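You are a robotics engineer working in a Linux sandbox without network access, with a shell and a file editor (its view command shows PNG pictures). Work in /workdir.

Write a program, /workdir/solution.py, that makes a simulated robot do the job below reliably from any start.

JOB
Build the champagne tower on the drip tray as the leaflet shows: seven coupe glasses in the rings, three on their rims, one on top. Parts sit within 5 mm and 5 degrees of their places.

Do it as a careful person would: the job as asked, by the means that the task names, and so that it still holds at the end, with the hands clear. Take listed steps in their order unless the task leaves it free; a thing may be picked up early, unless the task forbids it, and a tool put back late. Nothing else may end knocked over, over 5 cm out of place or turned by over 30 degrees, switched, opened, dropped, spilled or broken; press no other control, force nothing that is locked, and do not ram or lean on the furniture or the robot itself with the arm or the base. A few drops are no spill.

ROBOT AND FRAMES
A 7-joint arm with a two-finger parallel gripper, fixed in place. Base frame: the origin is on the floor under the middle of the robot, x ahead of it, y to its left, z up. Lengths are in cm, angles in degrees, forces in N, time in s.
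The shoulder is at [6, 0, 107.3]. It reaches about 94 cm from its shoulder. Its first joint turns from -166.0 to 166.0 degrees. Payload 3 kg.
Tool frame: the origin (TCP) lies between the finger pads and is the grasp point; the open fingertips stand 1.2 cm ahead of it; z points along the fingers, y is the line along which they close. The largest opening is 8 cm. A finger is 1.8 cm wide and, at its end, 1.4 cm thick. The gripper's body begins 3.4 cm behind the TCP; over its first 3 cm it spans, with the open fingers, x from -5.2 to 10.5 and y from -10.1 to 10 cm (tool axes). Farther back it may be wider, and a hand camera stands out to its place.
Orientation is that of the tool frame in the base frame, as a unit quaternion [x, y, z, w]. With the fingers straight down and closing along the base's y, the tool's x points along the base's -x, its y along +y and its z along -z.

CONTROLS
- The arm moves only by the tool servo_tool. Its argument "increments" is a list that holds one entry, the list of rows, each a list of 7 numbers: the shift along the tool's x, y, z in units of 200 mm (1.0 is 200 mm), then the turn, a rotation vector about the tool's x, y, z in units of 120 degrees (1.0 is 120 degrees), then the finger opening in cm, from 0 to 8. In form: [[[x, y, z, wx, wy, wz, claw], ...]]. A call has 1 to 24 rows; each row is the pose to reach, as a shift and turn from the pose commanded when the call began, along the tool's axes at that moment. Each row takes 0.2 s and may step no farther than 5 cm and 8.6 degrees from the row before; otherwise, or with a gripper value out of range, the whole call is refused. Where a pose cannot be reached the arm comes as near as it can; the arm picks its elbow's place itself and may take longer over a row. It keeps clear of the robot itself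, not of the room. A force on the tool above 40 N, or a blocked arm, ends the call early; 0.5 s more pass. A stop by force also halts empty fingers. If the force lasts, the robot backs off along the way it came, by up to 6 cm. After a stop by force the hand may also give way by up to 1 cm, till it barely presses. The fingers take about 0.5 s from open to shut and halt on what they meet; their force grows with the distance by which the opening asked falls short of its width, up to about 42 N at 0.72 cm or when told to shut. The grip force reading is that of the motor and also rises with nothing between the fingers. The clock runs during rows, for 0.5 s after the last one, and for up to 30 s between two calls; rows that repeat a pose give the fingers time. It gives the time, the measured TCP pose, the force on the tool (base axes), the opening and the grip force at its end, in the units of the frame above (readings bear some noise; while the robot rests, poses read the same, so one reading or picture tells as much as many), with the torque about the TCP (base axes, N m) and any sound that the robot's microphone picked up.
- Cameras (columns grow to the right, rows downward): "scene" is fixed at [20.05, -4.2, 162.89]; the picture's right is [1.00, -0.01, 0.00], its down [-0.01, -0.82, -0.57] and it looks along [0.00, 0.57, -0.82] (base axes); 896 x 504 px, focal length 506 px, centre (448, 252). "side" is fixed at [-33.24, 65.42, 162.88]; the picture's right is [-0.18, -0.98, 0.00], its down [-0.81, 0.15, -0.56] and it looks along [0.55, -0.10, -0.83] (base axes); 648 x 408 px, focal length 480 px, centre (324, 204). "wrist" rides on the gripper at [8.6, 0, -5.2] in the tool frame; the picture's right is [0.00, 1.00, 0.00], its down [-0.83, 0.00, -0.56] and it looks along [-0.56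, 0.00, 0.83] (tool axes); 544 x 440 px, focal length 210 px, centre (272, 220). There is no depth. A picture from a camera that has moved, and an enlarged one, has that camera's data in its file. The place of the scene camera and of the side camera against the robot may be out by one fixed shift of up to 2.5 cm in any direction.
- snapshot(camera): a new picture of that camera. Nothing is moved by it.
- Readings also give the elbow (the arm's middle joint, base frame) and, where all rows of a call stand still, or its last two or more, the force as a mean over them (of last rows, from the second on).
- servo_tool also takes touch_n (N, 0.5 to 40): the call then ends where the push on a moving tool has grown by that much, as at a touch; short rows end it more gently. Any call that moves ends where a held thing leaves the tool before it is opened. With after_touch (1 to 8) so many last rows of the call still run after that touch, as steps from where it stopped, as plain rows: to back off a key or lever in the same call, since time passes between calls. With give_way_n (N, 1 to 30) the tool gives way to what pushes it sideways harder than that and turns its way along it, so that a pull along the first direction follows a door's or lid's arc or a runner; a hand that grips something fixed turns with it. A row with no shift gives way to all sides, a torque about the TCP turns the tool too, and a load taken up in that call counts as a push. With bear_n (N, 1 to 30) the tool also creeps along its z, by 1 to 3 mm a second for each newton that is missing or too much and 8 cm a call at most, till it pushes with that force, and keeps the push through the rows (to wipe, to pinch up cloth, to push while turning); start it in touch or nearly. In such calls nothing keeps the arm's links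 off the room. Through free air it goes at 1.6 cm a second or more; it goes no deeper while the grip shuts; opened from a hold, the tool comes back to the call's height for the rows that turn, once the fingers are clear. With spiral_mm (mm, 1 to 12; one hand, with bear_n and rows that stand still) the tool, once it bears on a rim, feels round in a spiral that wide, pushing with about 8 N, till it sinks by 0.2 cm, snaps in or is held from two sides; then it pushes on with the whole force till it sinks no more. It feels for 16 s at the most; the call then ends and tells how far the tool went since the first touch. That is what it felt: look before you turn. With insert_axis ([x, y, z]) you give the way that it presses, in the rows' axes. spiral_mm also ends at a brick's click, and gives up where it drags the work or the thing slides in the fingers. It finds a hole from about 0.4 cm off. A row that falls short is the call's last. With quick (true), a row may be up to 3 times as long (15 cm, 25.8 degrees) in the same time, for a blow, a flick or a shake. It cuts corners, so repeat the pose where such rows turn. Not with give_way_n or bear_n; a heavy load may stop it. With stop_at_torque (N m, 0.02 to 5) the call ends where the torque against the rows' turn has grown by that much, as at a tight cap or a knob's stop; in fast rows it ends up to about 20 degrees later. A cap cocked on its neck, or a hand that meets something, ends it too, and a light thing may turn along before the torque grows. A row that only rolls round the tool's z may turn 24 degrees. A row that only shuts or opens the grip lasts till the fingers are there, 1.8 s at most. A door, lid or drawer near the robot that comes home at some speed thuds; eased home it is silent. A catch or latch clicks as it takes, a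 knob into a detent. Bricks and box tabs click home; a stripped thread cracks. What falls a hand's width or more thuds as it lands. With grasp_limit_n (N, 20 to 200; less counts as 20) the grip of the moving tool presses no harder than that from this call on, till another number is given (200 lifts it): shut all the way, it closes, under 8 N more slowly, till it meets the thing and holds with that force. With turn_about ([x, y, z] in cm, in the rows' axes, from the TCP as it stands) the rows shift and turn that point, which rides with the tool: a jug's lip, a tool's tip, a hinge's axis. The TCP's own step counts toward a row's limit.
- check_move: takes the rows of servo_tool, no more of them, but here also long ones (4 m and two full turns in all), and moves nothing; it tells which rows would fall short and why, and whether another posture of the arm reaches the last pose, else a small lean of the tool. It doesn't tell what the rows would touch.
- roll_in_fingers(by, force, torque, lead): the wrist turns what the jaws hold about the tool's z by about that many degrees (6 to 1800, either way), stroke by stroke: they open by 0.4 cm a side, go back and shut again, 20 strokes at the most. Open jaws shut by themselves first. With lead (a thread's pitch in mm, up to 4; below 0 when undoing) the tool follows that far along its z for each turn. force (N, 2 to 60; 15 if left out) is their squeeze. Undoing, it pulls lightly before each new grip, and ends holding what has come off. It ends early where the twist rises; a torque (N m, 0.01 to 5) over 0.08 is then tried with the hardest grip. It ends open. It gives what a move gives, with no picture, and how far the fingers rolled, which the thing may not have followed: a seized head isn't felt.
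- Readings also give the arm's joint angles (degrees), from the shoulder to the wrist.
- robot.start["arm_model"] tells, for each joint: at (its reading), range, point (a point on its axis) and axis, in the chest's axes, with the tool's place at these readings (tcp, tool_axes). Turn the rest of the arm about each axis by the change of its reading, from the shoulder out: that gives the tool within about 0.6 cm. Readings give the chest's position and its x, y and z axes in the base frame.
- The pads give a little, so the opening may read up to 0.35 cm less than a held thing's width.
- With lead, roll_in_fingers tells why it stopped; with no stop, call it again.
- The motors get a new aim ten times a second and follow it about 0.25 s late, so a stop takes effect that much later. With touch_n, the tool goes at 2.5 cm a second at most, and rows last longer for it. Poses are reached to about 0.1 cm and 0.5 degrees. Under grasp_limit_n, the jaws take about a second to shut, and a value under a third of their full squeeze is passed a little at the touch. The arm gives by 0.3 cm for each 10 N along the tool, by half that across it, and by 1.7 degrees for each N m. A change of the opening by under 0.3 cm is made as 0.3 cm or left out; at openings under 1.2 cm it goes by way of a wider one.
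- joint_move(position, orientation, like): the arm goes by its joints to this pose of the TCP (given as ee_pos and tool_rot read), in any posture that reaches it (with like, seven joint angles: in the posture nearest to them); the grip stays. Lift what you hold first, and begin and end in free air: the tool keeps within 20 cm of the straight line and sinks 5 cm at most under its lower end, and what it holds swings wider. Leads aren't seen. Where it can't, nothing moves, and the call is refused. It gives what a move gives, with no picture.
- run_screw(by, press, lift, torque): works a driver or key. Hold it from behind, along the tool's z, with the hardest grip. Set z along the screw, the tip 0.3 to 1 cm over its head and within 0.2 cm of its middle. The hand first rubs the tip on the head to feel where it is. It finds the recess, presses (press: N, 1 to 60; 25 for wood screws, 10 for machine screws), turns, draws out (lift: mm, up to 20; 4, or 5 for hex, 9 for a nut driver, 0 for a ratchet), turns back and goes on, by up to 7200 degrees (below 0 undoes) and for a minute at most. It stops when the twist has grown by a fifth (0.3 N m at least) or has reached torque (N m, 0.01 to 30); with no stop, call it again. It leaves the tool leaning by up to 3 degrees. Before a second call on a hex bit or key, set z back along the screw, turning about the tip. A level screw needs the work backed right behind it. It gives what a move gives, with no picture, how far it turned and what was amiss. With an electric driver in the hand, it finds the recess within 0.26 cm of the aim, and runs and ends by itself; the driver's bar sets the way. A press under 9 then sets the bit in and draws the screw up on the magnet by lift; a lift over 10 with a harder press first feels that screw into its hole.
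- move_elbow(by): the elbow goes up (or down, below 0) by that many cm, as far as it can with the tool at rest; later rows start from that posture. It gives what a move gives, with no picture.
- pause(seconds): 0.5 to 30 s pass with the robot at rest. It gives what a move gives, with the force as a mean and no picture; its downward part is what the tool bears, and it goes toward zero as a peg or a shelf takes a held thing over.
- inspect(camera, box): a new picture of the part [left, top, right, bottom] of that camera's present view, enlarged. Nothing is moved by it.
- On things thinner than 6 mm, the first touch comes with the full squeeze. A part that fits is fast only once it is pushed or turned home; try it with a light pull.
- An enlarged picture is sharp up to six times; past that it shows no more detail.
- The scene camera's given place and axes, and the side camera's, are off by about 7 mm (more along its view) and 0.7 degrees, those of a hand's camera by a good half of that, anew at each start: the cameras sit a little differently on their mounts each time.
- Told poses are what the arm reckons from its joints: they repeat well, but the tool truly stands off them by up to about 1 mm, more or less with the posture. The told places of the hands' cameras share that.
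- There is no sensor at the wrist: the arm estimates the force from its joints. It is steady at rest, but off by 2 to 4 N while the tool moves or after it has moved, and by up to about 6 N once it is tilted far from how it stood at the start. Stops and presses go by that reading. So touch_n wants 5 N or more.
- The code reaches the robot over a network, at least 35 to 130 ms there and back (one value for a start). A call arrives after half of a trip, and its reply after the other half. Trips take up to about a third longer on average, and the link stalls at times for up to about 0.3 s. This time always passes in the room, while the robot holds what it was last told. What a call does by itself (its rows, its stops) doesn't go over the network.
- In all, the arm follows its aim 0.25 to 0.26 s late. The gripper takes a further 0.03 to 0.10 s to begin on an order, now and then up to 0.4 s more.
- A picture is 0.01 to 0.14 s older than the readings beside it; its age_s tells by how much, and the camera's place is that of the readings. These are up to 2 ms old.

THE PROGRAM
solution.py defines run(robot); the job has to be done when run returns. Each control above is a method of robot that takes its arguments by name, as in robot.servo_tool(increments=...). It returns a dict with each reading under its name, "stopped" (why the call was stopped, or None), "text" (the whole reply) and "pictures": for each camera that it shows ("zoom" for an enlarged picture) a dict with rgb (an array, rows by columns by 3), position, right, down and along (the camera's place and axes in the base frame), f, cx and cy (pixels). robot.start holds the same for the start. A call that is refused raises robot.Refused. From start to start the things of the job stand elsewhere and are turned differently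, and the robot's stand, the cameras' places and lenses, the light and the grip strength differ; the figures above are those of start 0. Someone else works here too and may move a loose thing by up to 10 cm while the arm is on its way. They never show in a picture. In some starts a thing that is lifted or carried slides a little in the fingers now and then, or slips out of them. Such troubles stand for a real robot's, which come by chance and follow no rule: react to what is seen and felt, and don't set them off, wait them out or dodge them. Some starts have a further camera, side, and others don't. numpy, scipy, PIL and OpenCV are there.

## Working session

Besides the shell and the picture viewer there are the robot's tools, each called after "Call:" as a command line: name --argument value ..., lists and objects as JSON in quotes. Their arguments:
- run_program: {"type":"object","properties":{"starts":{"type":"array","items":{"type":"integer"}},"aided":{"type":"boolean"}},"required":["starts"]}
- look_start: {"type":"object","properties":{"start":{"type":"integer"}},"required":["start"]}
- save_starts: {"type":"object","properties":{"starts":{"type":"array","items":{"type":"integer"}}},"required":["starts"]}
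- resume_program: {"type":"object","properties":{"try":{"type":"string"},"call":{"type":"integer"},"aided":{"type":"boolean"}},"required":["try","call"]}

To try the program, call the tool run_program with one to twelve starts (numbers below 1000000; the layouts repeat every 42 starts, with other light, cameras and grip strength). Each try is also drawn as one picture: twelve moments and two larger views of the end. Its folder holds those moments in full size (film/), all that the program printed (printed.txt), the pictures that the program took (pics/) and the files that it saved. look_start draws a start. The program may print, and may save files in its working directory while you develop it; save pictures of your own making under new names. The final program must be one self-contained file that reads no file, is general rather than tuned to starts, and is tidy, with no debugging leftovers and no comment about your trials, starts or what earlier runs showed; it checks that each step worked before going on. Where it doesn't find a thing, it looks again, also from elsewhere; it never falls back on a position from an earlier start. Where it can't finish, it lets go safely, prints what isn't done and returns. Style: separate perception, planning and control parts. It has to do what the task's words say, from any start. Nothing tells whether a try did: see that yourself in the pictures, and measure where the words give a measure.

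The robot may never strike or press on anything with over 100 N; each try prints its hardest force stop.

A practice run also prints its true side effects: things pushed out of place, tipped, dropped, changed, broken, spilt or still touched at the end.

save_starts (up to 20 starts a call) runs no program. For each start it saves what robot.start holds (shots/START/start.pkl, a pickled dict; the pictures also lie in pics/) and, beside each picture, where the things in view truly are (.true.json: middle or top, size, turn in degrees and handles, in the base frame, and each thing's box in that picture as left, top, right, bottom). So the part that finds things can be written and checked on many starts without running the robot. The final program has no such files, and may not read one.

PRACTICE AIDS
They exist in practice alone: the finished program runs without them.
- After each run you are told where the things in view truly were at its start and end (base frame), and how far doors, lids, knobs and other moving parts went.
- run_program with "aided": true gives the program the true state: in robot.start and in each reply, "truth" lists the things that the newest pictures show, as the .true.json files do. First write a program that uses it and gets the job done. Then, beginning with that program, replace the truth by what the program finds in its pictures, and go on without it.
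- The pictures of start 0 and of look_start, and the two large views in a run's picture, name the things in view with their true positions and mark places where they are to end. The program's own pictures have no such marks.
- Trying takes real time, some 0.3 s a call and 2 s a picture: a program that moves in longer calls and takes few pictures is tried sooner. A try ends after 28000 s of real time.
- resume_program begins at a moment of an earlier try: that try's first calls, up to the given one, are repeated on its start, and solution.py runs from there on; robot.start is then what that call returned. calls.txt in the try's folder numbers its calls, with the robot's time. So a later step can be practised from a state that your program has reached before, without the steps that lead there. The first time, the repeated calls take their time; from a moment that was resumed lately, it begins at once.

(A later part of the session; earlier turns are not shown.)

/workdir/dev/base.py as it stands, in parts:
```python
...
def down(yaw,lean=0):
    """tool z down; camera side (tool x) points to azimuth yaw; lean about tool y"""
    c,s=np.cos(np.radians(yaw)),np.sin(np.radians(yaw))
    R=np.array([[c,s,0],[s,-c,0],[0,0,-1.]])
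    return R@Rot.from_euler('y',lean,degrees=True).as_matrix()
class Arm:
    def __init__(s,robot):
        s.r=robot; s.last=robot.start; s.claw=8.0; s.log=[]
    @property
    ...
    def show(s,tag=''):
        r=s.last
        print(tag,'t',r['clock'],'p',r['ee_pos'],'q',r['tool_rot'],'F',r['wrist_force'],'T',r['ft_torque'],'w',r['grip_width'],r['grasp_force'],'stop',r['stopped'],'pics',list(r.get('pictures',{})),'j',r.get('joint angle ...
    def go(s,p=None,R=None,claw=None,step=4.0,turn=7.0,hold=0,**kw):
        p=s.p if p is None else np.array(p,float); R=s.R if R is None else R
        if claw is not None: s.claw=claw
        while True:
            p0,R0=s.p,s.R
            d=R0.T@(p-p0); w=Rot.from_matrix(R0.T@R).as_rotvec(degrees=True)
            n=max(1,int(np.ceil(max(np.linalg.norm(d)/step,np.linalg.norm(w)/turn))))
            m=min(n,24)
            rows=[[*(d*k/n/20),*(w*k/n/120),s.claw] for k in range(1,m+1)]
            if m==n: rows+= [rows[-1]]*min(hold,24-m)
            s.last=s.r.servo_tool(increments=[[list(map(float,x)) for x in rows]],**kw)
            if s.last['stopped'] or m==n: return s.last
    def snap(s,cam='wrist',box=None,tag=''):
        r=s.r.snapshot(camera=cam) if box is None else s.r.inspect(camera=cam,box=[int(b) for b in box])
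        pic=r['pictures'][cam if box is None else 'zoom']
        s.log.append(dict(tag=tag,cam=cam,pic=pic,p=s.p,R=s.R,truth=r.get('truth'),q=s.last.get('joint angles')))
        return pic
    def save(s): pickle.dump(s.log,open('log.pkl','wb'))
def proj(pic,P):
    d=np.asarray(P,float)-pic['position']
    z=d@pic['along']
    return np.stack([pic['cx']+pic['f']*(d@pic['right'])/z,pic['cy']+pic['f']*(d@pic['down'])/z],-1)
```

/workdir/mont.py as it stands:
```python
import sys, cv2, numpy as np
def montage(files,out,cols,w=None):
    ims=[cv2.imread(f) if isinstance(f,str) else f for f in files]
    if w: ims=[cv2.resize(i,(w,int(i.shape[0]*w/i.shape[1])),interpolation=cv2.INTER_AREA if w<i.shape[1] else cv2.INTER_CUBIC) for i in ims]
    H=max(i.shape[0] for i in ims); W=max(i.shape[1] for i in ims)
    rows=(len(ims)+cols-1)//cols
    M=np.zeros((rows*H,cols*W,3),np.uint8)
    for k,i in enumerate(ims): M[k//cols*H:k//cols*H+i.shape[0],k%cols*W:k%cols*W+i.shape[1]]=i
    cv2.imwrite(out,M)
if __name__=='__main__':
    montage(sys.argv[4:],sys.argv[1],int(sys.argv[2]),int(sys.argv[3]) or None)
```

Call:
run_program --starts '[4]' --aided true

```text
start 4: the program ran to its end; ended at 93 s after 85 calls; force stops 0; side effects: none; picture: runs/006_start4/film.png
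truly, at the start (base frame, cm): drip tray middle [60.8, 20.5, 74.9], turned -45.0 degrees; coupe glass middle [33.2, 19.9, 78.4], turned -130.0 degrees; coupe glass middle [73.3, 4.0, 78.4], turned -35.0 degrees; coupe glass middle [42.0, 28.4, 78.4], turned -32.0 degrees; coupe glass middle [56.7, -1.3, 78.4], turned 46.0 degrees; coupe glass middle [48.5, 40.3, 78.4], turned -13.0 degrees; coupe glass middle [81.6, 16.2, 78.4], turned -47.0 degrees; coupe glass middle [37.1, 37.1, 78.4], turned -45.0 degrees; coupe glass middle [67.3, -6.5, 78.4], turned -91.0 degrees; coupe glass middle [55.6, 55.0, 78.4], turned 138.0 degrees; coupe glass middle [91.0, 8.1, 78.4], turned -144.0 degrees; coupe glass middle [44.6, 11.3, 78.4], turned -61.0 degrees; truffle pack middle [31.8, 43.1, 74.9], turned 41.0 degrees
truly, at the end (base frame, cm): drip tray middle [60.8, 20.5, 74.9], turned -45.0 degrees; coupe glass middle [33.2, 19.9, 78.4], turned -130.0 degrees; coupe glass middle [73.3, 4.0, 78.4], turned -35.0 degrees; coupe glass middle [42.0, 28.4, 78.4], turned -32.0 degrees; coupe glass middle [59.8, -1.8, 78.4], turned 47.0 degrees; coupe glass middle [48.5, 40.3, 78.4], turned -13.0 degrees; coupe glass middle [81.6, 16.2, 78.4], turned -47.0 degrees; coupe glass middle [37.1, 37.1, 78.4], turned -45.0 degrees; coupe glass middle [67.3, -6.5, 78.4], turned -91.0 degrees; coupe glass middle [55.6, 55.0, 78.4], turned 138.0 degrees; coupe glass middle [91.0, 8.1, 78.4], turned -144.0 degrees; coupe glass middle [44.6, 11.3, 78.4], turned -61.0 degrees; round balloon middle [85.5, -7.7, 85.2], turned -43.0 degrees
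ol changed by as much as was asked; the commanded pose now lies on the row's line, as far along as the tool got pics [] j [22.5, 26.9, -23.4, 123.1, 18.6, 33.6, 75.5]
open t 47.4 p [62.48, -1.71, 83.57] q [0.706, 0.708, -0.003, -0.001] F [-1.2, 0.1, -1.4] T [-0.02, -0.18, -0.01] w 2.37 0.1 stop None pics [] j [22.5, 26.8, -23.5, 123.3, 18.5, 33.6, 75.5]
{'name': 'coupe glass', 'centre': [59.8, -1.8, 78.4], 'size': [7.3, 7.3, 8.8], 'yaw': 47.0, 'tilt': 0, 'foot_top_z': [74.0, 82.8]}
[2, 0, 0] [48.02, 4.98, 99.95] [48.04, 4.99, 99.94] [0.002, 1.0, 0.002, 0.002] [0.3, -0.08, -0.87]
[0, 2, 0] [48.0, 6.99, 99.94] [48.0, 6.97, 99.95] [0.002, 1.0, 0.003, 0.002] [-2.97, -1.33, -1.47]
[0, 0, 2] [48.02, 6.98, 98.04] [48.02, 7.0, 97.93] [0.002, 1.0, 0.003, 0.002] [-2.86, -0.92, -1.25]
[-2, 0, 0] [50.05, 7.03, 98.0] [50.03, 7.03, 98.0] [0.002, 1.0, 0.003, 0.002] [-2.81, 1.98, -1.13]
[0, -2, 0] [50.03, 4.99, 97.97] [50.03, 5.02, 97.96] [0.002, 1.0, 0.003, 0.002] [-0.3, 1.61, -2.23]
[0, 0, -2] [50.01, 5.05, 99.96] [50.01, 5.06, 99.92] [0.002, 1.0, 0.003, 0.002] [-0.18, 0.04, -1.89]
[0.05, 0, 0] [50.01, 5.06, 99.93] [50.01, 5.06, 99.93] [0.002, 1.0, 0.003, 0.002] [-0.15, 0.06, -1.86]
[0.05, 0, 0] [49.93, 5.03, 99.96] [49.93, 5.04, 99.95] [0.002, 1.0, 0.003, 0.002] [0.32, -0.44, -1.37]
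[0.05, 0, 0] [49.93, 5.04, 99.95] [49.93, 5.04, 99.95] [0.002, 1.0, 0.003, 0.002] [0.29, -0.45, -1.4]
[-0.15, 0, 0] [50.01, 5.03, 99.94] [50.01, 5.04, 99.95] [0.002, 1.0, 0.003, 0.002] [0.3, -0.31, -1.2]
[2, 0, 0] [47.98, 5.04, 100.03] [48.0, 5.05, 100.0] [0.002, 1.0, 0.002, 0.002] [0.35, 0.08, -1.82]
[0, 2, 0] [47.97, 7.04, 99.99] [47.97, 7.02, 100.01] [0.002, 1.0, 0.003, 0.002] [-1.96, -2.21, -1.62]
[0, 0, 2] [47.97, 7.01, 98.01] [47.96, 7.01, 97.99] [0.002, 1.0, 0.002, 0.002] [-2.34, 0.49, 1.24]
[-2, 0, 0] [50.01, 7.05, 97.97] [50.0, 7.04, 97.97] [0.002, 1.0, 0.003, 0.002] [-3.41, -0.7, -0.13]
[0, -2, 0] [49.99, 5.02, 97.97] [50.0, 5.05, 97.96] [0.002, 1.0, 0.003, 0.002] [-1.82, 2.06, -0.78]
[0, 0, -2] [50.0, 5.04, 99.99] [50.0, 5.03, 99.97] [0.002, 1.0, 0.003, 0.002] [-2.67, 0.68, -2.17]
[0.05, 0, 0] [50.01, 5.02, 99.97] [50.01, 5.02, 99.97] [0.002, 1.0, 0.003, 0.002] [-2.67, 0.66, -2.15]
[0.05, 0, 0] [49.9, 4.98, 99.96] [49.9, 4.98, 99.95] [0.002, 1.0, 0.003, 0.002] [-2.0, 0.75, -2.05]
[0.05, 0, 0] [49.9, 4.98, 99.95] [49.9, 4.98, 99.95] [0.002, 1.0, 0.003, 0.002] [-1.97, 0.79, -2.03]
[-0.15, 0, 0] [50.0, 5.01, 99.98] [50.0, 5.01, 99.99] [0.002, 1.0, 0.003, 0.002] [-2.39, 0.59, -1.91]
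```

```bash
cd /workdir; cut -c1-200 runs/006_start4/printed.txt | head -26; python3 - <<'E'
import pickle,numpy as np
from mont import montage
L=pickle.load(open('runs/006_start4/log.pkl','rb'))
ims=[]
for l in L:
    if l['tag'] in('at','up'): ims.append(np.ascontiguousarray(l['pic']['rgb'][140:400,100:480,::-1]))
    if l['tag']=='s': ims.append(np.ascontiguousarray(l['pic']['rgb'][:,80:816,::-1]))
montage(ims,'v/m2.png',3,600)
E
```

```text
down t 9.2 p [60.24, -1.36, 82.03] q [0.708, 0.707, 0.002, 0.003] F [-1.1, -0.4, 0.1] T [-0.07, -0.28, 0.1] w 2.4 0.0 stop None pics [] j [23.1, 26.0, -22.9, 128.1, 20.6, 28.9, 74.2]
shut t 11.5 p [60.19, -1.35, 82.2] q [0.706, 0.708, -0.002, -0.002] F [-1.1, -1.5, 4.7] T [0.03, 0.24, 0.06] w 0.38 19.7 stop None pics [] j [23.3, 25.8, -23.2, 127.8, 20.0, 30.0, 74.5]
{'name': 'coupe glass', 'centre': [57.0, -1.4, 78.5], 'size': [7.3, 7.3, 8.8], 'yaw': 47.0, 'tilt': 2, 'foot_top_z': [73.9, 83.0]}
up t 13.6 p [60.15, -1.22, 85.81] q [0.706, 0.708, 0.002, 0.002] F [0.3, -0.1, -3.0] T [-0.05, -0.18, -0.13] w 0.29 18.8 stop None pics [] j [25.4, 20.8, -25.8, 128.9, 16.5, 33.0, 77.1]
{'name': 'coupe glass', 'centre': [57.2, -1.3, 81.8], 'size': [7.3, 7.3, 8.8], 'yaw': 47.0, 'tilt': 7, 'foot_top_z': [76.8, 86.8]}
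touch t 16.9 p [60.28, -1.36, 82.61] q [0.709, 0.705, 0.001, 0.001] F [-1.6, -0.4, 0.5] T [0.03, -0.23, 0.01] w 0.29 18.4 stop stopped in row 5: the force on the tool changed by as much as was asked; 
open t 18.5 p [60.28, -1.36, 82.61] q [0.709, 0.705, 0.001, 0.001] F [-1.7, -0.2, 0.1] T [0.04, -0.27, -0.01] w 2.4 0.2 stop None pics [] j [23.5, 25.3, -23.4, 127.9, 19.8, 30.0, 75.1]
{'name': 'coupe glass', 'centre': [57.8, -1.5, 78.4], 'size': [7.3, 7.3, 8.8], 'yaw': 46.0, 'tilt': 0, 'foot_top_z': [74.0, 82.8]}
down t 23.7 p [61.28, -1.52, 82.65] q [0.706, 0.708, 0.001, 0.002] F [-1.8, 1.3, 0.3] T [-0.16, -0.24, 0.09] w 2.4 0.1 stop None pics [] j [22.8, 26.4, -23.1, 125.9, 19.7, 30.8, 74.5]
shut t 26.4 p [61.29, -1.5, 82.77] q [0.707, 0.707, -0.004, -0.002] F [-1.8, 0.9, 4.0] T [-0.21, 0.0, 0.06] w 0.32 20.4 stop None pics [] j [23.1, 26.5, -23.5, 125.4, 19.2, 32.0, 75.2]
{'name': 'coupe glass', 'centre': [58.0, -1.6, 78.5], 'size': [7.3, 7.3, 8.8], 'yaw': 47.0, 'tilt': 1, 'foot_top_z': [74.0, 83.0]}
up t 28.5 p [61.23, -1.49, 86.44] q [0.708, 0.706, 0.001, 0.004] F [-1.5, 0.5, -3.5] T [-0.12, -0.35, -0.08] w 0.26 17.5 stop None pics [] j [25.0, 21.3, -25.9, 126.8, 16.0, 34.4, 77.5]
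{'name': 'coupe glass', 'centre': [58.3, -1.6, 81.8], 'size': [7.3, 7.3, 8.8], 'yaw': 47.0, 'tilt': 7, 'foot_top_z': [76.9, 86.8]}
touch t 31.4 p [61.39, -1.5, 83.26] q [0.705, 0.709, 0.003, -0.001] F [0.1, 0.2, 0.0] T [-0.03, -0.09, 0.0] w 0.26 18.0 stop stopped in row 3: the force on the tool changed by as much as was asked; th
open t 33.0 p [61.39, -1.5, 83.26] q [0.705, 0.709, 0.003, -0.001] F [0.1, 0.0, -0.3] T [0.0, -0.12, -0.01] w 2.37 0.0 stop None pics [] j [22.7, 25.7, -23.2, 125.8, 19.6, 31.8, 74.5]
{'name': 'coupe glass', 'centre': [59.0, -1.7, 78.4], 'size': [7.3, 7.3, 8.8], 'yaw': 46.0, 'tilt': 0, 'foot_top_z': [74.0, 82.8]}
down t 37.9 p [62.54, -1.72, 83.12] q [0.708, 0.706, 0.0, 0.003] F [-2.1, 0.6, -1.7] T [-0.13, -0.38, 0.08] w 2.37 0.1 stop None pics [] j [22.3, 27.4, -23.2, 123.4, 19.3, 32.5, 75.3]
shut t 40.0 p [62.5, -1.75, 83.18] q [0.708, 0.706, -0.002, 0.001] F [-1.5, -0.1, 0.7] T [-0.09, -0.16, 0.1] w 0.29 21.7 stop None pics [] j [22.4, 27.3, -23.3, 123.2, 19.1, 33.0, 75.4]
{'name': 'coupe glass', 'centre': [59.2, -1.8, 78.4], 'size': [7.3, 7.3, 8.8], 'yaw': 47.0, 'tilt': 0, 'foot_top_z': [74.0, 82.9]}
up t 42.1 p [62.51, -1.73, 87.0] q [0.708, 0.706, 0.004, 0.0] F [0.2, -0.7, -3.4] T [-0.02, -0.16, -0.09] w 0.26 20.1 stop None pics [] j [23.8, 22.3, -25.4, 124.0, 16.4, 36.5, 77.0]
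{'name': 'coupe glass', 'centre': [59.6, -1.8, 81.9], 'size': [7.3, 7.3, 8.8], 'yaw': 47.0, 'tilt': 7, 'foot_top_z': [76.9, 86.9]}
touch t 45.8 p [62.57, -1.71, 83.57] q [0.706, 0.708, -0.003, -0.001] F [-1.6, 0.0, -0.5] T [-0.02, -0.18, 0.02] w 0.26 20.3 stop stopped in row 7: the force on the tool changed by as much as was aske
open t 47.4 p [62.48, -1.71, 83.57] q [0.706, 0.708, -0.003, -0.001] F [-1.2, 0.1, -1.4] T [-0.02, -0.18, -0.01] w 2.37 0.1 stop None pics [] j [22.5, 26.8, -23.5, 123.3, 18.5, 33.6, 75.5]
{'name': 'coupe glass', 'centre': [59.8, -1.8, 78.4], 'size': [7.3, 7.3, 8.8], 'yaw': 47.0, 'tilt': 0, 'foot_top_z': [74.0, 82.8]}
[2, 0, 0] [48.02, 4.98, 99.95] [48.04, 4.99, 99.94] [0.002, 1.0, 0.002, 0.002] [0.3, -0.08, -0.87]
[0, 2, 0] [48.0, 6.99, 99.94] [48.0, 6.97, 99.95] [0.002, 1.0, 0.003, 0.002] [-2.97, -1.33, -1.47]
```

View /workdir/v/m2.png

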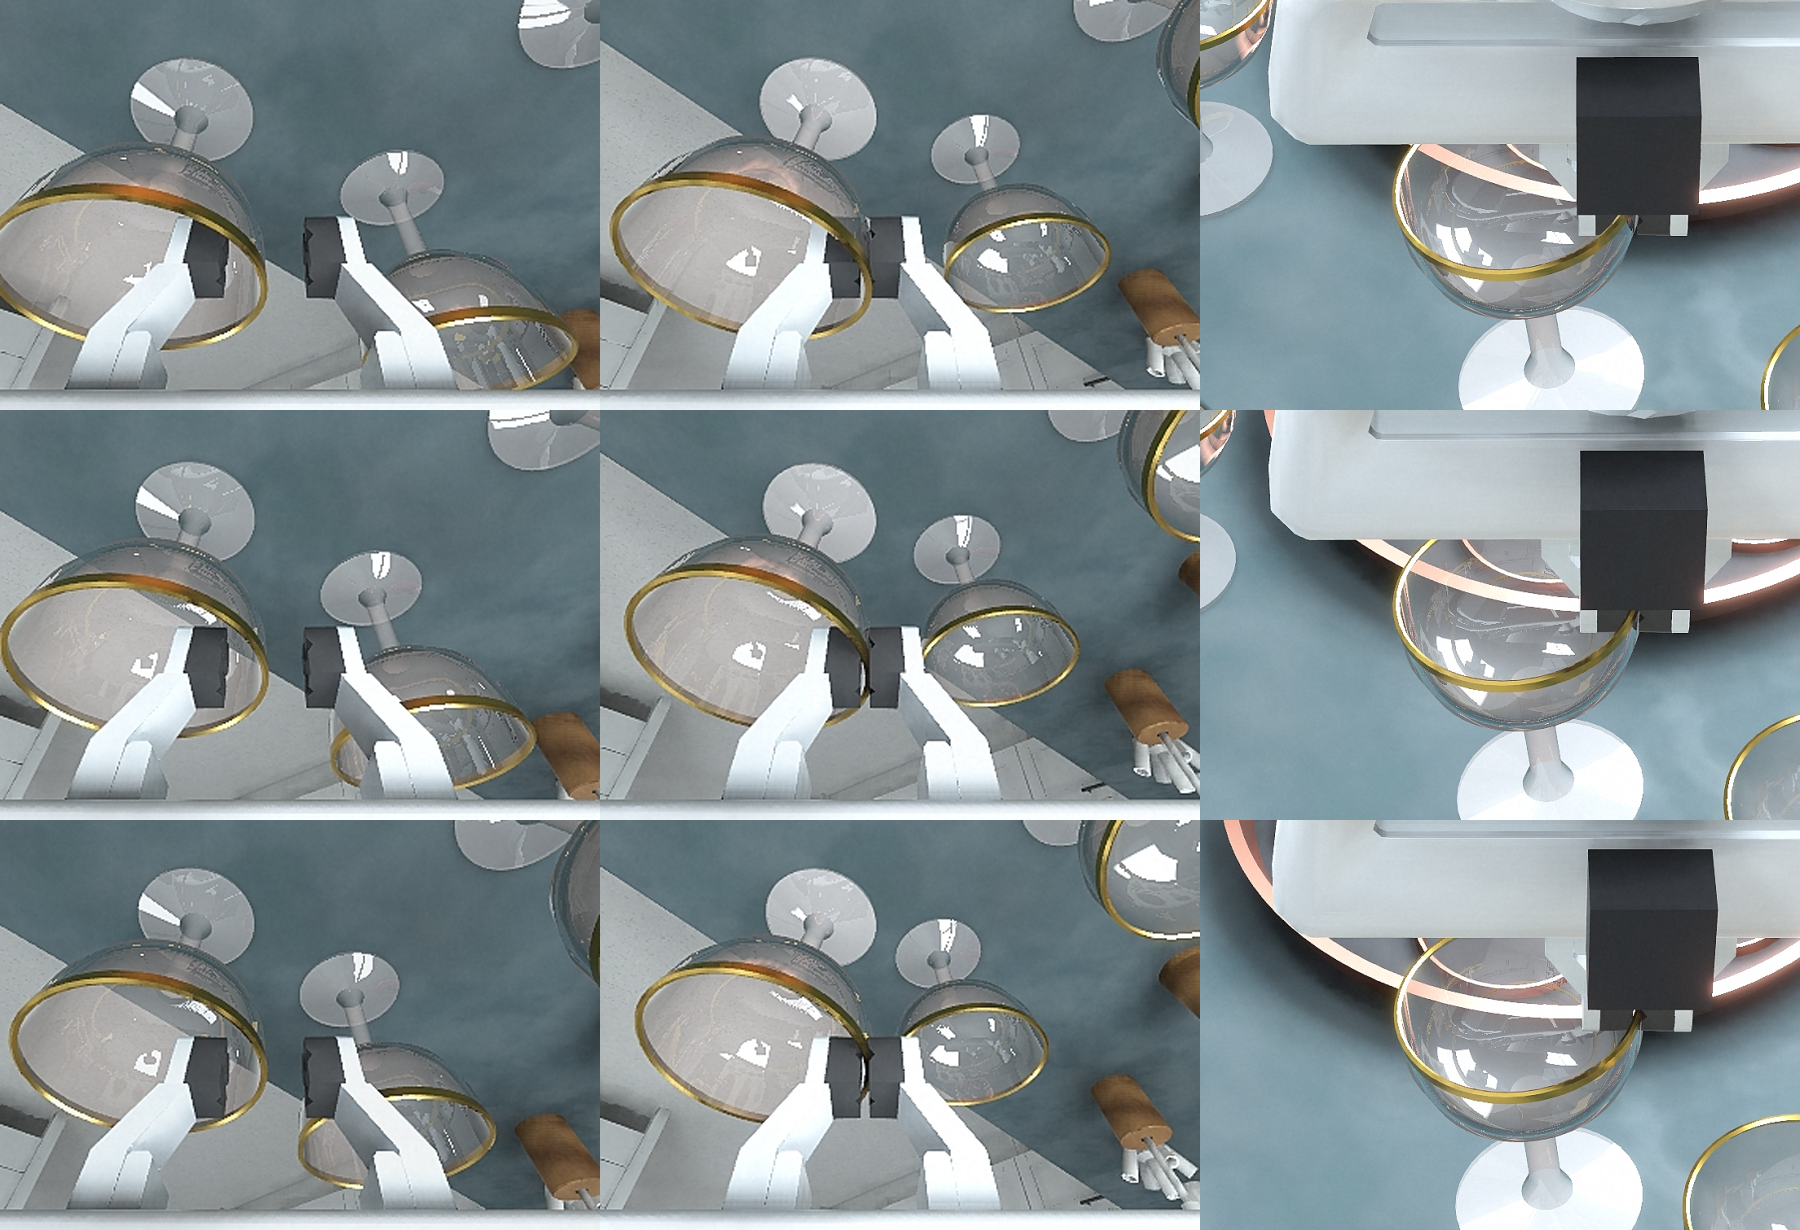

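```bash
cd /workdir; python3 - <<'E'
s=open('dev/base.py').read()
s=s.replace("s.r=robot; s.last=robot.start; s.claw=8.0; s.log=[]","s.r=robot; s.last=robot.start; s.claw=8.0; s.log=[]; s.cp,s.cR=s.p,s.R")
s=s.replace("p=s.p if p is None else np.array(p,float); R=s.R if R is None else R","p=s.cp if p is None else np.array(p,float); R=s.cR if R is None else R")
s=s.replace("p0,R0=s.p,s.R","p0,R0=s.cp,s.cR")
s=s.replace("            if s.last['stopped'] or m==n: return s.last","""            if s.last['stopped']: s.cp,s.cR=s.p,s.R
            else: s.cp,s.cR=p0+R0@d*m/n,R0@Rot.from_rotvec(w*m/n,degrees=True).as_matrix()
            if s.last['stopped'] or m==n: return s.last""")
open('dev/base.py','w').write(s)
E
cat dev/base.py > solution.py; cat >> solution.py <<'E'
def near(a,g):
    T=[t for t in a.last['truth'] if t['name']=='coupe glass']
    t=min(T,key=lambda t:np.hypot(t['centre'][0]-g[0],t['centre'][1]-g[1])); return t
def zoom(a,pic,P,half,tag):
    u=proj(pic,P); h=half*pic['f']/((np.array(P)-pic['position'])@pic['along'])
    return a.snap(box=[max(0,u[0]-h*1.2),max(0,u[1]-h),min(544,u[0]+h*1.2),min(440,u[1]+h)],tag=tag)
def run(robot):
    a=Arm(robot)
    a.go(a.p+[0,0,3])
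    tray=np.array([60.8,20.5])
    for yaw,z,lean,off in((110,98,0,0),(150,90,0,0),(200,90,0,-4),(225,88,-20,0),(225,95,15,0),(290,92,0,0),(350,100,0,-4),(300,104,0,0),(225,82,0,-2)):
        R=down(yaw,lean); c=tray+off*down(yaw)[:2,0]
        a.go([*c,z],R,hold=2); a.show(); p=a.snap(tag='tray'); zoom(a,p,[*tray,74.8],11 if z>85 else 4.5,'trayz')
    a.go([*tray,95])
    g=np.array([56.7,-1.3])
    a.go([*g,95],down(180))
    for yaw,z,lean in((180,92,0),(120,88,0),(250,88,0),(330,90,0),(250,95,0),(180,88,20),(180,88,-20),(180,85,0)):
        a.go([*g,z],down(yaw,lean),hold=2); p=a.snap(tag='glass'); zoom(a,p,[*g,80],6,'glassz')
    R=down(180)
    a.go([*g,82],R,step=0.5,touch_n=6); a.go(claw=6,hold=3,grasp_limit_n=20); a.show('shut')
    a.go([*g,95],step=2); p=a.snap(tag='held'); zoom(a,p,[*g,92],6,'heldz')
    a.go([*tray,95],down(225)); a.go([*tray,84.5],hold=2,step=2); p=a.snap(tag='hover'); zoom(a,p,[*tray,75.5],5,'hoverz')
    a.go([*tray,83.3],step=0.3); p=a.snap(tag='hover'); zoom(a,p,[*tray,75],4.5,'hoverz')
    a.go([*tray,81.8],step=0.1,touch_n=5); a.show('touch'); print(near(a,tray)); zoom(a,p,[*tray,74.7],4.5,'inz')
    a.go(claw=8,hold=2); a.go([*tray,88],step=1); p=a.snap(tag='placed'); zoom(a,p,[*tray,74.7],4.5,'placedz'); print(near(a,tray))
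    a.go([*tray,95])
    # leaning pinch
    g=np.array([44.6,11.3])
    def pinch(c,yaw,z):
        R0=down(yaw); R=R0@Rot.from_euler('x',7,degrees=True).as_matrix()
        return np.array([*(c+3.45*R0[:2,1]),z]),R
    P,R=pinch(g,225,82.3); print(R)
    a.go(P+[0,0,10],R,claw=2.4); a.go(P+[0,0,2],step=2); a.go(P,step=0.5,touch_n=6); a.show('down'); a.snap(tag='pinch0')
    a.go(claw=0,hold=3,grasp_limit_n=20); a.show('shut'); print(near(a,g)); a.snap(tag='pinch1')
    a.go(P+[0,0,12],step=2); a.show('up'); print(near(a,g)); a.snap(tag='pinch2')
    ang=np.radians(-45+240); c=tray+7.5*np.array([np.cos(ang),np.sin(ang)])
    P,R=pinch(c,195+90,82.3)
    a.go(P+[0,0,12],R); a.go(P+[0,0,2],step=2,hold=2); p=a.snap(tag='hover'); zoom(a,p,[*c,75],5,'hoverz'); print(c,near(a,c))
    a.go(P+[0,0,-.3],step=0.1,touch_n=5); a.show('touch'); print(near(a,c))
    a.go(claw=2,hold=2); a.go(P+[0,0,6],step=1); p=a.snap(tag='placed'); print(near(a,c),near(a,tray))
    r=robot.check_move(increments=[[[0,0,-0.5,0,0,0,8],[2.5,0,-0.5,0,0,0,8],[-2.5,0,-0.5,0,0,0,8]]]); print(r)
    r=robot.check_move(increments=[[[0,0,-0.5,0,0,0,8],[0,0,-0.5,0,0,0.2,8]]]); r.pop('truth',0); print(r)
    a.save()
E
```

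```text
(no output)
```

Call:
run_program --starts '[4]' --aided true

```text
start 4: the program ran to its end; ended at 96 s after 91 calls; force stops 0; side effects: none; picture: runs/007_start4/film.png
truly, at the start (base frame, cm): drip tray middle [60.8, 20.5, 74.9], turned -45.0 degrees; coupe glass middle [33.2, 19.9, 78.4], turned -130.0 degrees; coupe glass middle [73.3, 4.0, 78.4], turned -35.0 degrees; coupe glass middle [42.0, 28.4, 78.4], turned -32.0 degrees; coupe glass middle [56.7, -1.3, 78.4], turned 46.0 degrees; coupe glass middle [48.5, 40.3, 78.4], turned -13.0 degrees; coupe glass middle [81.6, 16.2, 78.4], turned -47.0 degrees; coupe glass middle [37.1, 37.1, 78.4], turned -45.0 degrees; coupe glass middle [67.3, -6.5, 78.4], turned -91.0 degrees; coupe glass middle [55.6, 55.0, 78.4], turned 138.0 degrees; coupe glass middle [91.0, 8.1, 78.4], turned -144.0 degrees; coupe glass middle [44.6, 11.3, 78.4], turned -61.0 degrees; truffle pack middle [31.8, 43.1, 74.9], turned 41.0 degrees
truly, at the end (base frame, cm): drip tray middle [60.8, 20.5, 74.9], turned -45.0 degrees; coupe glass middle [33.2, 19.9, 78.4], turned -130.0 degrees; coupe glass middle [73.3, 4.0, 78.4], turned -35.0 degrees; coupe glass middle [42.0, 28.4, 78.4], turned -32.0 degrees; coupe glass middle [60.7, 20.5, 78.9], turned 91.0 degrees; coupe glass middle [48.5, 40.3, 78.4], turned -13.0 degrees; coupe glass middle [81.6, 16.2, 78.4], turned -47.0 degrees; coupe glass middle [37.1, 37.1, 78.4], turned -45.0 degrees; coupe glass middle [67.3, -6.5, 78.4], turned -91.0 degrees; coupe glass middle [55.6, 55.0, 78.4], turned 138.0 degrees; coupe glass middle [91.0, 8.1, 78.4], turned -144.0 degrees; coupe glass middle [53.5, 18.5, 78.9], turned -1.0 degrees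; truffle pack middle [31.8, 43.1, 74.9], turned 41.0 degrees; tower leaflet middle [82.0, 40.5, 87.3], turned -46.0 degrees; round balloon middle [85.5, -7.7, 85.2], turned -43.0 degrees; pink favor box inner wall middle [25.6, 51.5, 74.1], turned to -0.0 degrees (shut 90.0, open 0.0)
truly, parts that move: pink favor box inner wall turns from 90 (shut) to 0 (open) degrees: -0 at the start, -0 to -0 on the way, -0 at the end; pink favor box wall top turns from 90 (shut) to 0 (open) degrees: -0 at the start, -0 to -0 on the way, -0 at the end
'size': [7.3, 7.3, 8.8], 'yaw': 91.0, 'tilt': 0, 'foot_top_z': [74.5, 83.3]}
{'stopped': None, 'text': 'every row is in reach', 'every row is in reach': '', 'truth': [{'name': 'drip tray', 'centre': [60.8, 20.5, 74.9], 'size': [25.8, 25.8, 1.9], 'yaw': -45.0, 'tilt': 0, 'foot_top_z': [74.0, 75.9]}, {'name': 'coupe glass', 'centre': [33.2, 19.9, 78.4], 'size': [7.3, 7.3, 8.8], 'yaw': -130.0, 'tilt': 0, 'foot_top_z': [74.0, 82.8]}, {'name': 'coupe glass', 'centre': [73.3, 4.0, 78.4], 'size': [7.3, 7.3, 8.8], 'yaw': -35.0, 'tilt': 0, 'foot_top_z': [74.0, 82.8]}, {'name': 'coupe glass', 'centre': [42.0, 28.4, 78.4], 'size': [7.3, 7.3, 8.8], 'yaw': -32.0, 'tilt': 0, 'foot_top_z': [74.0, 82.8]}, {'name': 'coupe glass', 'centre': [60.7, 20.5, 78.9], 'size': [7.3, 7.3, 8.8], 'yaw': 91.0, 'tilt': 0, 'foot_top_z': [74.5, 83.3]}, {'name': 'coupe glass', 'centre': [48.5, 40.3, 78.4], 'size': [7.3, 7.3, 8.8], 'yaw': -13.0, 'tilt': 0, 'foot_top_z': [74.0, 82.8]}, {'name': 'coupe glass', 'centre': [81.6, 16.2, 78.4], 'size': [7.3, 7.3, 8.8], 'yaw': -47.0, 'tilt': 0, 'foot_top_z': [74.0, 82.8]}, {'name': 'coupe glass', 'centre': [37.1, 37.1, 78.4], 'size': [7.3, 7.3, 8.8], 'yaw': -45.0, 'tilt': 0, 'foot_top_z': [74.0, 82.8]}, {'name': 'coupe glass',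 'centre': [67.3, -6.5, 78.4], 'size': [7.3, 7.3, 8.8], 'yaw': -91.0, 'tilt': 0, 'foot_top_z': [74.0, 82.8]}, {'name': 'coupe glass', 'centre': [55.6, 55.0, 78.4], 'size': [7.3, 7.3, 8.8], 'yaw': 138.0, 'tilt': 0, 'foot_top_z': [74.0, 82.8]}, {'name': 'coupe glass', 'centre': [91.0, 8.1, 78.4], 'size': [7.3, 7.3, 8.8], 'yaw': -144.0, 'tilt': 0, 'foot_top_z': [74.0, 82.8]}, {'name': 'coupe glass', 'centre': [53.5, 18.5, 78.9], 'size': [7.3, 7.3, 8.8], 'yaw': -1.0, 'tilt': 0, 'foot_top_z': [74.5, 83.3]}, {'name': 'truffle pack', 'centre': [31.8, 43.1, 74.9], 'size': [10.5, 5.0, 1.9], 'yaw': 41.0, 'tilt': 0, 'foot_top_z': [74.0, 75.9]}, {'name': 'tower leaflet', 'centre': [82.0, 40.5, 87.3], 'size': [42.0, 19.3, 26.5], 'yaw': -46.0, 'tilt': 0, 'foot_top_z': [74.0, 100.5]}, {'name': 'round balloon', 'centre': [85.5, -7.7, 85.2], 'size': [9.6, 3.8, 21.2], 'yaw': -43.0, 'tilt': 1, 'foot_top_z': [74.5, 95.9]}, {'name': 'pink favor box inner wall', 'centre': [25.6, 51.5, 74.1], 'handles': [[27.0, 50.0, 74.1]], 'moves': 'turns', 'axis': [-0.71, -0.71, 0.0], 'pivot': [23.6, 53.5, 74.1], 'now': -0.0, 'shut_open': [90.0, 0.0]}], 'pictures': {}}
{'stopped': None, 'text': 'every row is in reach', 'every row is in reach': '', 'pictures': {}}
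```

```bash
cd /workdir; cut -c1-190 runs/007_start4/printed.txt | head -30; python3 - <<'E'
import pickle,numpy as np
from mont import montage
L=pickle.load(open('runs/007_start4/log.pkl','rb'))
print([(i,l['tag']) for i,l in enumerate(L)])
ims=[np.ascontiguousarray(l['pic']['rgb'][:,:,::-1]) for l in L[33:]]
montage(ims[:1]+ims[2:10]+ims[-5:-4]+ims[-3:-1],'v/m2.png',4,480)
E
```

```text
 t 4.1 p [60.79, 20.51, 97.99] q [0.573, 0.819, -0.001, -0.001] F [-0.8, 1.4, -1.6] T [-0.25, -0.16, 0.0] w 8.0 0.1 stop None pics [] j [17.0, 12.2, 3.7, 116.8, -1.1, 51.2, 91.2]
 t 6.5 p [60.78, 20.51, 89.94] q [0.26, 0.965, -0.002, -0.001] F [-0.1, -0.5, -0.7] T [0.11, -0.05, 0.06] w 8.0 0.1 stop None pics [] j [13.0, 19.9, 7.7, 119.4, -4.2, 41.3, 53.6]
 t 9.3 p [64.54, 21.88, 89.99] q [-0.173, 0.985, -0.001, 0.0] F [-2.4, -0.8, -0.7] T [-0.05, -0.43, 0.0] w 8.0 0.0 stop None pics [] j [6.4, 26.1, 15.0, 110.2, -9.3, 44.9, 6.7]
 t 11.6 p [60.72, 20.48, 88.0] q [-0.377, 0.91, 0.068, 0.159] F [-1.1, -1.6, -0.5] T [0.2, -0.18, -0.07] w 8.0 0.1 stop None pics [] j [-10.5, 21.5, 29.2, 132.4, -2.1, 11.3, -27.7]
 t 13.8 p [60.75, 20.49, 95.02] q [-0.379, 0.916, -0.05, -0.12] F [0.0, 0.4, 0.0] T [-0.17, -0.07, 0.0] w 8.0 0.1 stop None pics [] j [3.2, 22.8, 21.0, 105.4, -14.5, 68.0, -14.0]
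 t 17.0 p [60.8, 20.51, 91.98] q [0.82, -0.573, 0.0, 0.0] F [-1.3, 0.4, -0.6] T [-0.07, -0.32, 0.1] w 8.0 0.0 stop None pics [] j [-9.6, 20.3, 31.1, 118.9, -14.8, 44.5, -79.5]
 t 20.1 p [56.88, 21.22, 100.0] q [0.996, -0.086, -0.002, -0.001] F [-0.1, -2.0, -1.8] T [0.16, 0.01, -0.01] w 8.0 0.0 stop None pics [] j [-19.8, 7.2, 43.2, 122.9, -6.0, 52.2, -143.2]
 t 22.9 p [60.81, 20.49, 103.99] q [0.865, -0.501, 0.0, -0.002] F [-2.8, -0.7, -2.3] T [0.06, -0.39, 0.0] w 8.0 0.1 stop None pics [] j [-15.3, 9.9, 37.5, 113.1, -6.9, 59.0, -94.5]
 t 26.3 p [62.17, 21.89, 82.0] q [-0.383, 0.924, 0.0, -0.001] F [-0.1, -0.1, -1.0] T [-0.1, -0.08, 0.0] w 8.0 0.1 stop None pics [] j [2.2, 32.9, 19.0, 114.8, -18.0, 35.2, -11.8]
shut t 58.2 p [56.71, -1.31, 81.99] q [0.0, 1.0, -0.001, -0.002] F [-2.2, 0.5, -1.5] T [-0.19, -0.24, 0.05] w 6.98 19.7 stop None pics [] j [-21.9, 21.2, 18.6, 135.1, -15.8, 25.8, 9.8]
touch t 69.5 p [60.75, 20.54, 82.47] q [-0.384, 0.923, 0.0, -0.001] F [-2.7, -0.4, -0.3] T [-0.03, -0.33, 0.01] w 6.98 19.5 stop stopped in row 10: the force on the tool changed by as much a
{'name': 'coupe glass', 'centre': [60.7, 20.5, 78.9], 'size': [7.3, 7.3, 8.8], 'yaw': 91.0, 'tilt': 0, 'foot_top_z': [74.5, 83.3]}
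{'name': 'coupe glass', 'centre': [60.7, 20.5, 78.9], 'size': [7.3, 7.3, 8.8], 'yaw': 91.0, 'tilt': 0, 'foot_top_z': [74.5, 83.3]}
[[-0.70710678 -0.70183611  0.08617464]
 [-0.70710678  0.70183611 -0.08617464]
 [ 0.         -0.12186934 -0.99254615]]
down t 79.0 p [42.19, 13.75, 82.3] q [-0.381, 0.922, -0.058, 0.025] F [-1.9, -0.4, -0.1] T [0.07, -0.3, 0.12] w 2.3 0.0 stop None pics [] j [-17.7, 8.3, 33.2, 157.1, -41.7, 16.2, 10.4]
shut t 81.3 p [42.18, 13.74, 82.3] q [-0.381, 0.922, -0.057, 0.024] F [-1.9, -0.4, 0.1] T [0.1, -0.27, 0.12] w 0.26 19.7 stop None pics [] j [-17.8, 8.3, 33.3, 157.1, -41.4, 16.2, 10.1]
{'name': 'coupe glass', 'centre': [44.6, 11.3, 78.4], 'size': [7.3, 7.3, 8.8], 'yaw': -61.0, 'tilt': 0, 'foot_top_z': [74.0, 82.9]}
up t 83.2 p [42.09, 13.77, 94.34] q [-0.381, 0.923, -0.055, 0.024] F [-1.9, -1.8, -3.6] T [0.13, -0.23, -0.05] w 0.26 20.2 stop None pics [] j [-11.7, -20.3, 37.2, 158.8, 9.8, 35.4, -28.7]
{'name': 'coupe glass', 'centre': [44.5, 11.3, 90.5], 'size': [7.3, 7.3, 8.8], 'yaw': -61.0, 'tilt': 0, 'foot_top_z': [86.0, 94.9]}
[53.5555563  18.55885716] {'name': 'coupe glass', 'centre': [53.5, 18.5, 80.4], 'size': [7.3, 7.3, 8.8], 'yaw': -1.0, 'tilt': 1, 'foot_top_z': [76.0, 84.9]}
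touch t 92.3 p [50.21, 17.69, 82.79] q [0.791, -0.608, 0.038, -0.048] F [-3.2, -0.9, -0.7] T [0.01, -0.31, -0.02] w 0.26 20.1 stop stopped in row 18: the force on the tool changed by as much
{'name': 'coupe glass', 'centre': [53.5, 18.5, 78.9], 'size': [7.3, 7.3, 8.8], 'yaw': -1.0, 'tilt': 0, 'foot_top_z': [74.5, 83.3]}
{'name': 'coupe glass', 'centre': [53.5, 18.5, 78.9], 'size': [7.3, 7.3, 8.8], 'yaw': -1.0, 'tilt': 0, 'foot_top_z': [74.5, 83.3]} {'name': 'coupe glass', 'centre': [60.7, 20.5, 78.9], 'size
{'stopped': None, 'text': 'every row is in reach', 'every row is in reach': '', 'truth': [{'name': 'drip tray', 'centre': [60.8, 20.5, 74.9], 'size': [25.8, 25.8, 1.9], 'yaw': -45.0, 'tilt':
{'stopped': None, 'text': 'every row is in reach', 'every row is in reach': '', 'pictures': {}}
[(0, 'tray'), (1, 'trayz'), (2, 'tray'), (3, 'trayz'), (4, 'tray'), (5, 'trayz'), (6, 'tray'), (7, 'trayz'), (8, 'tray'), (9, 'trayz'), (10, 'tray'), (11, 'trayz'), (12, 'tray'), (13, 'trayz'), (14, 'tray'), (15, 'trayz'), (16, 'tray'), (17, 'trayz'), (18, 'glass'), (19, 'glassz'), (20, 'glass'), (21, 'glassz'), (22, 'glass'), (23, 'glassz'), (24, 'glass'), (25, 'glassz'), (26, 'glass'), (27, 'glassz'), (28, 'glass'), (29, 'glassz'), (30, 'glass'), (31, 'glassz'), (32, 'glass'), (33, 'glassz'), (34, 'held'), (35, 'heldz'), (36, 'hover'), (37, 'hoverz'), (38, 'hover'), (39, 'hoverz'), (40, 'inz'), (41, 'placed'), (42, 'placedz'), (43, 'pinch0'), (44, 'pinch1'), (45, 'pinch2'), (46, 'hover'), (47, 'hoverz'), (48, 'placed')]
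```

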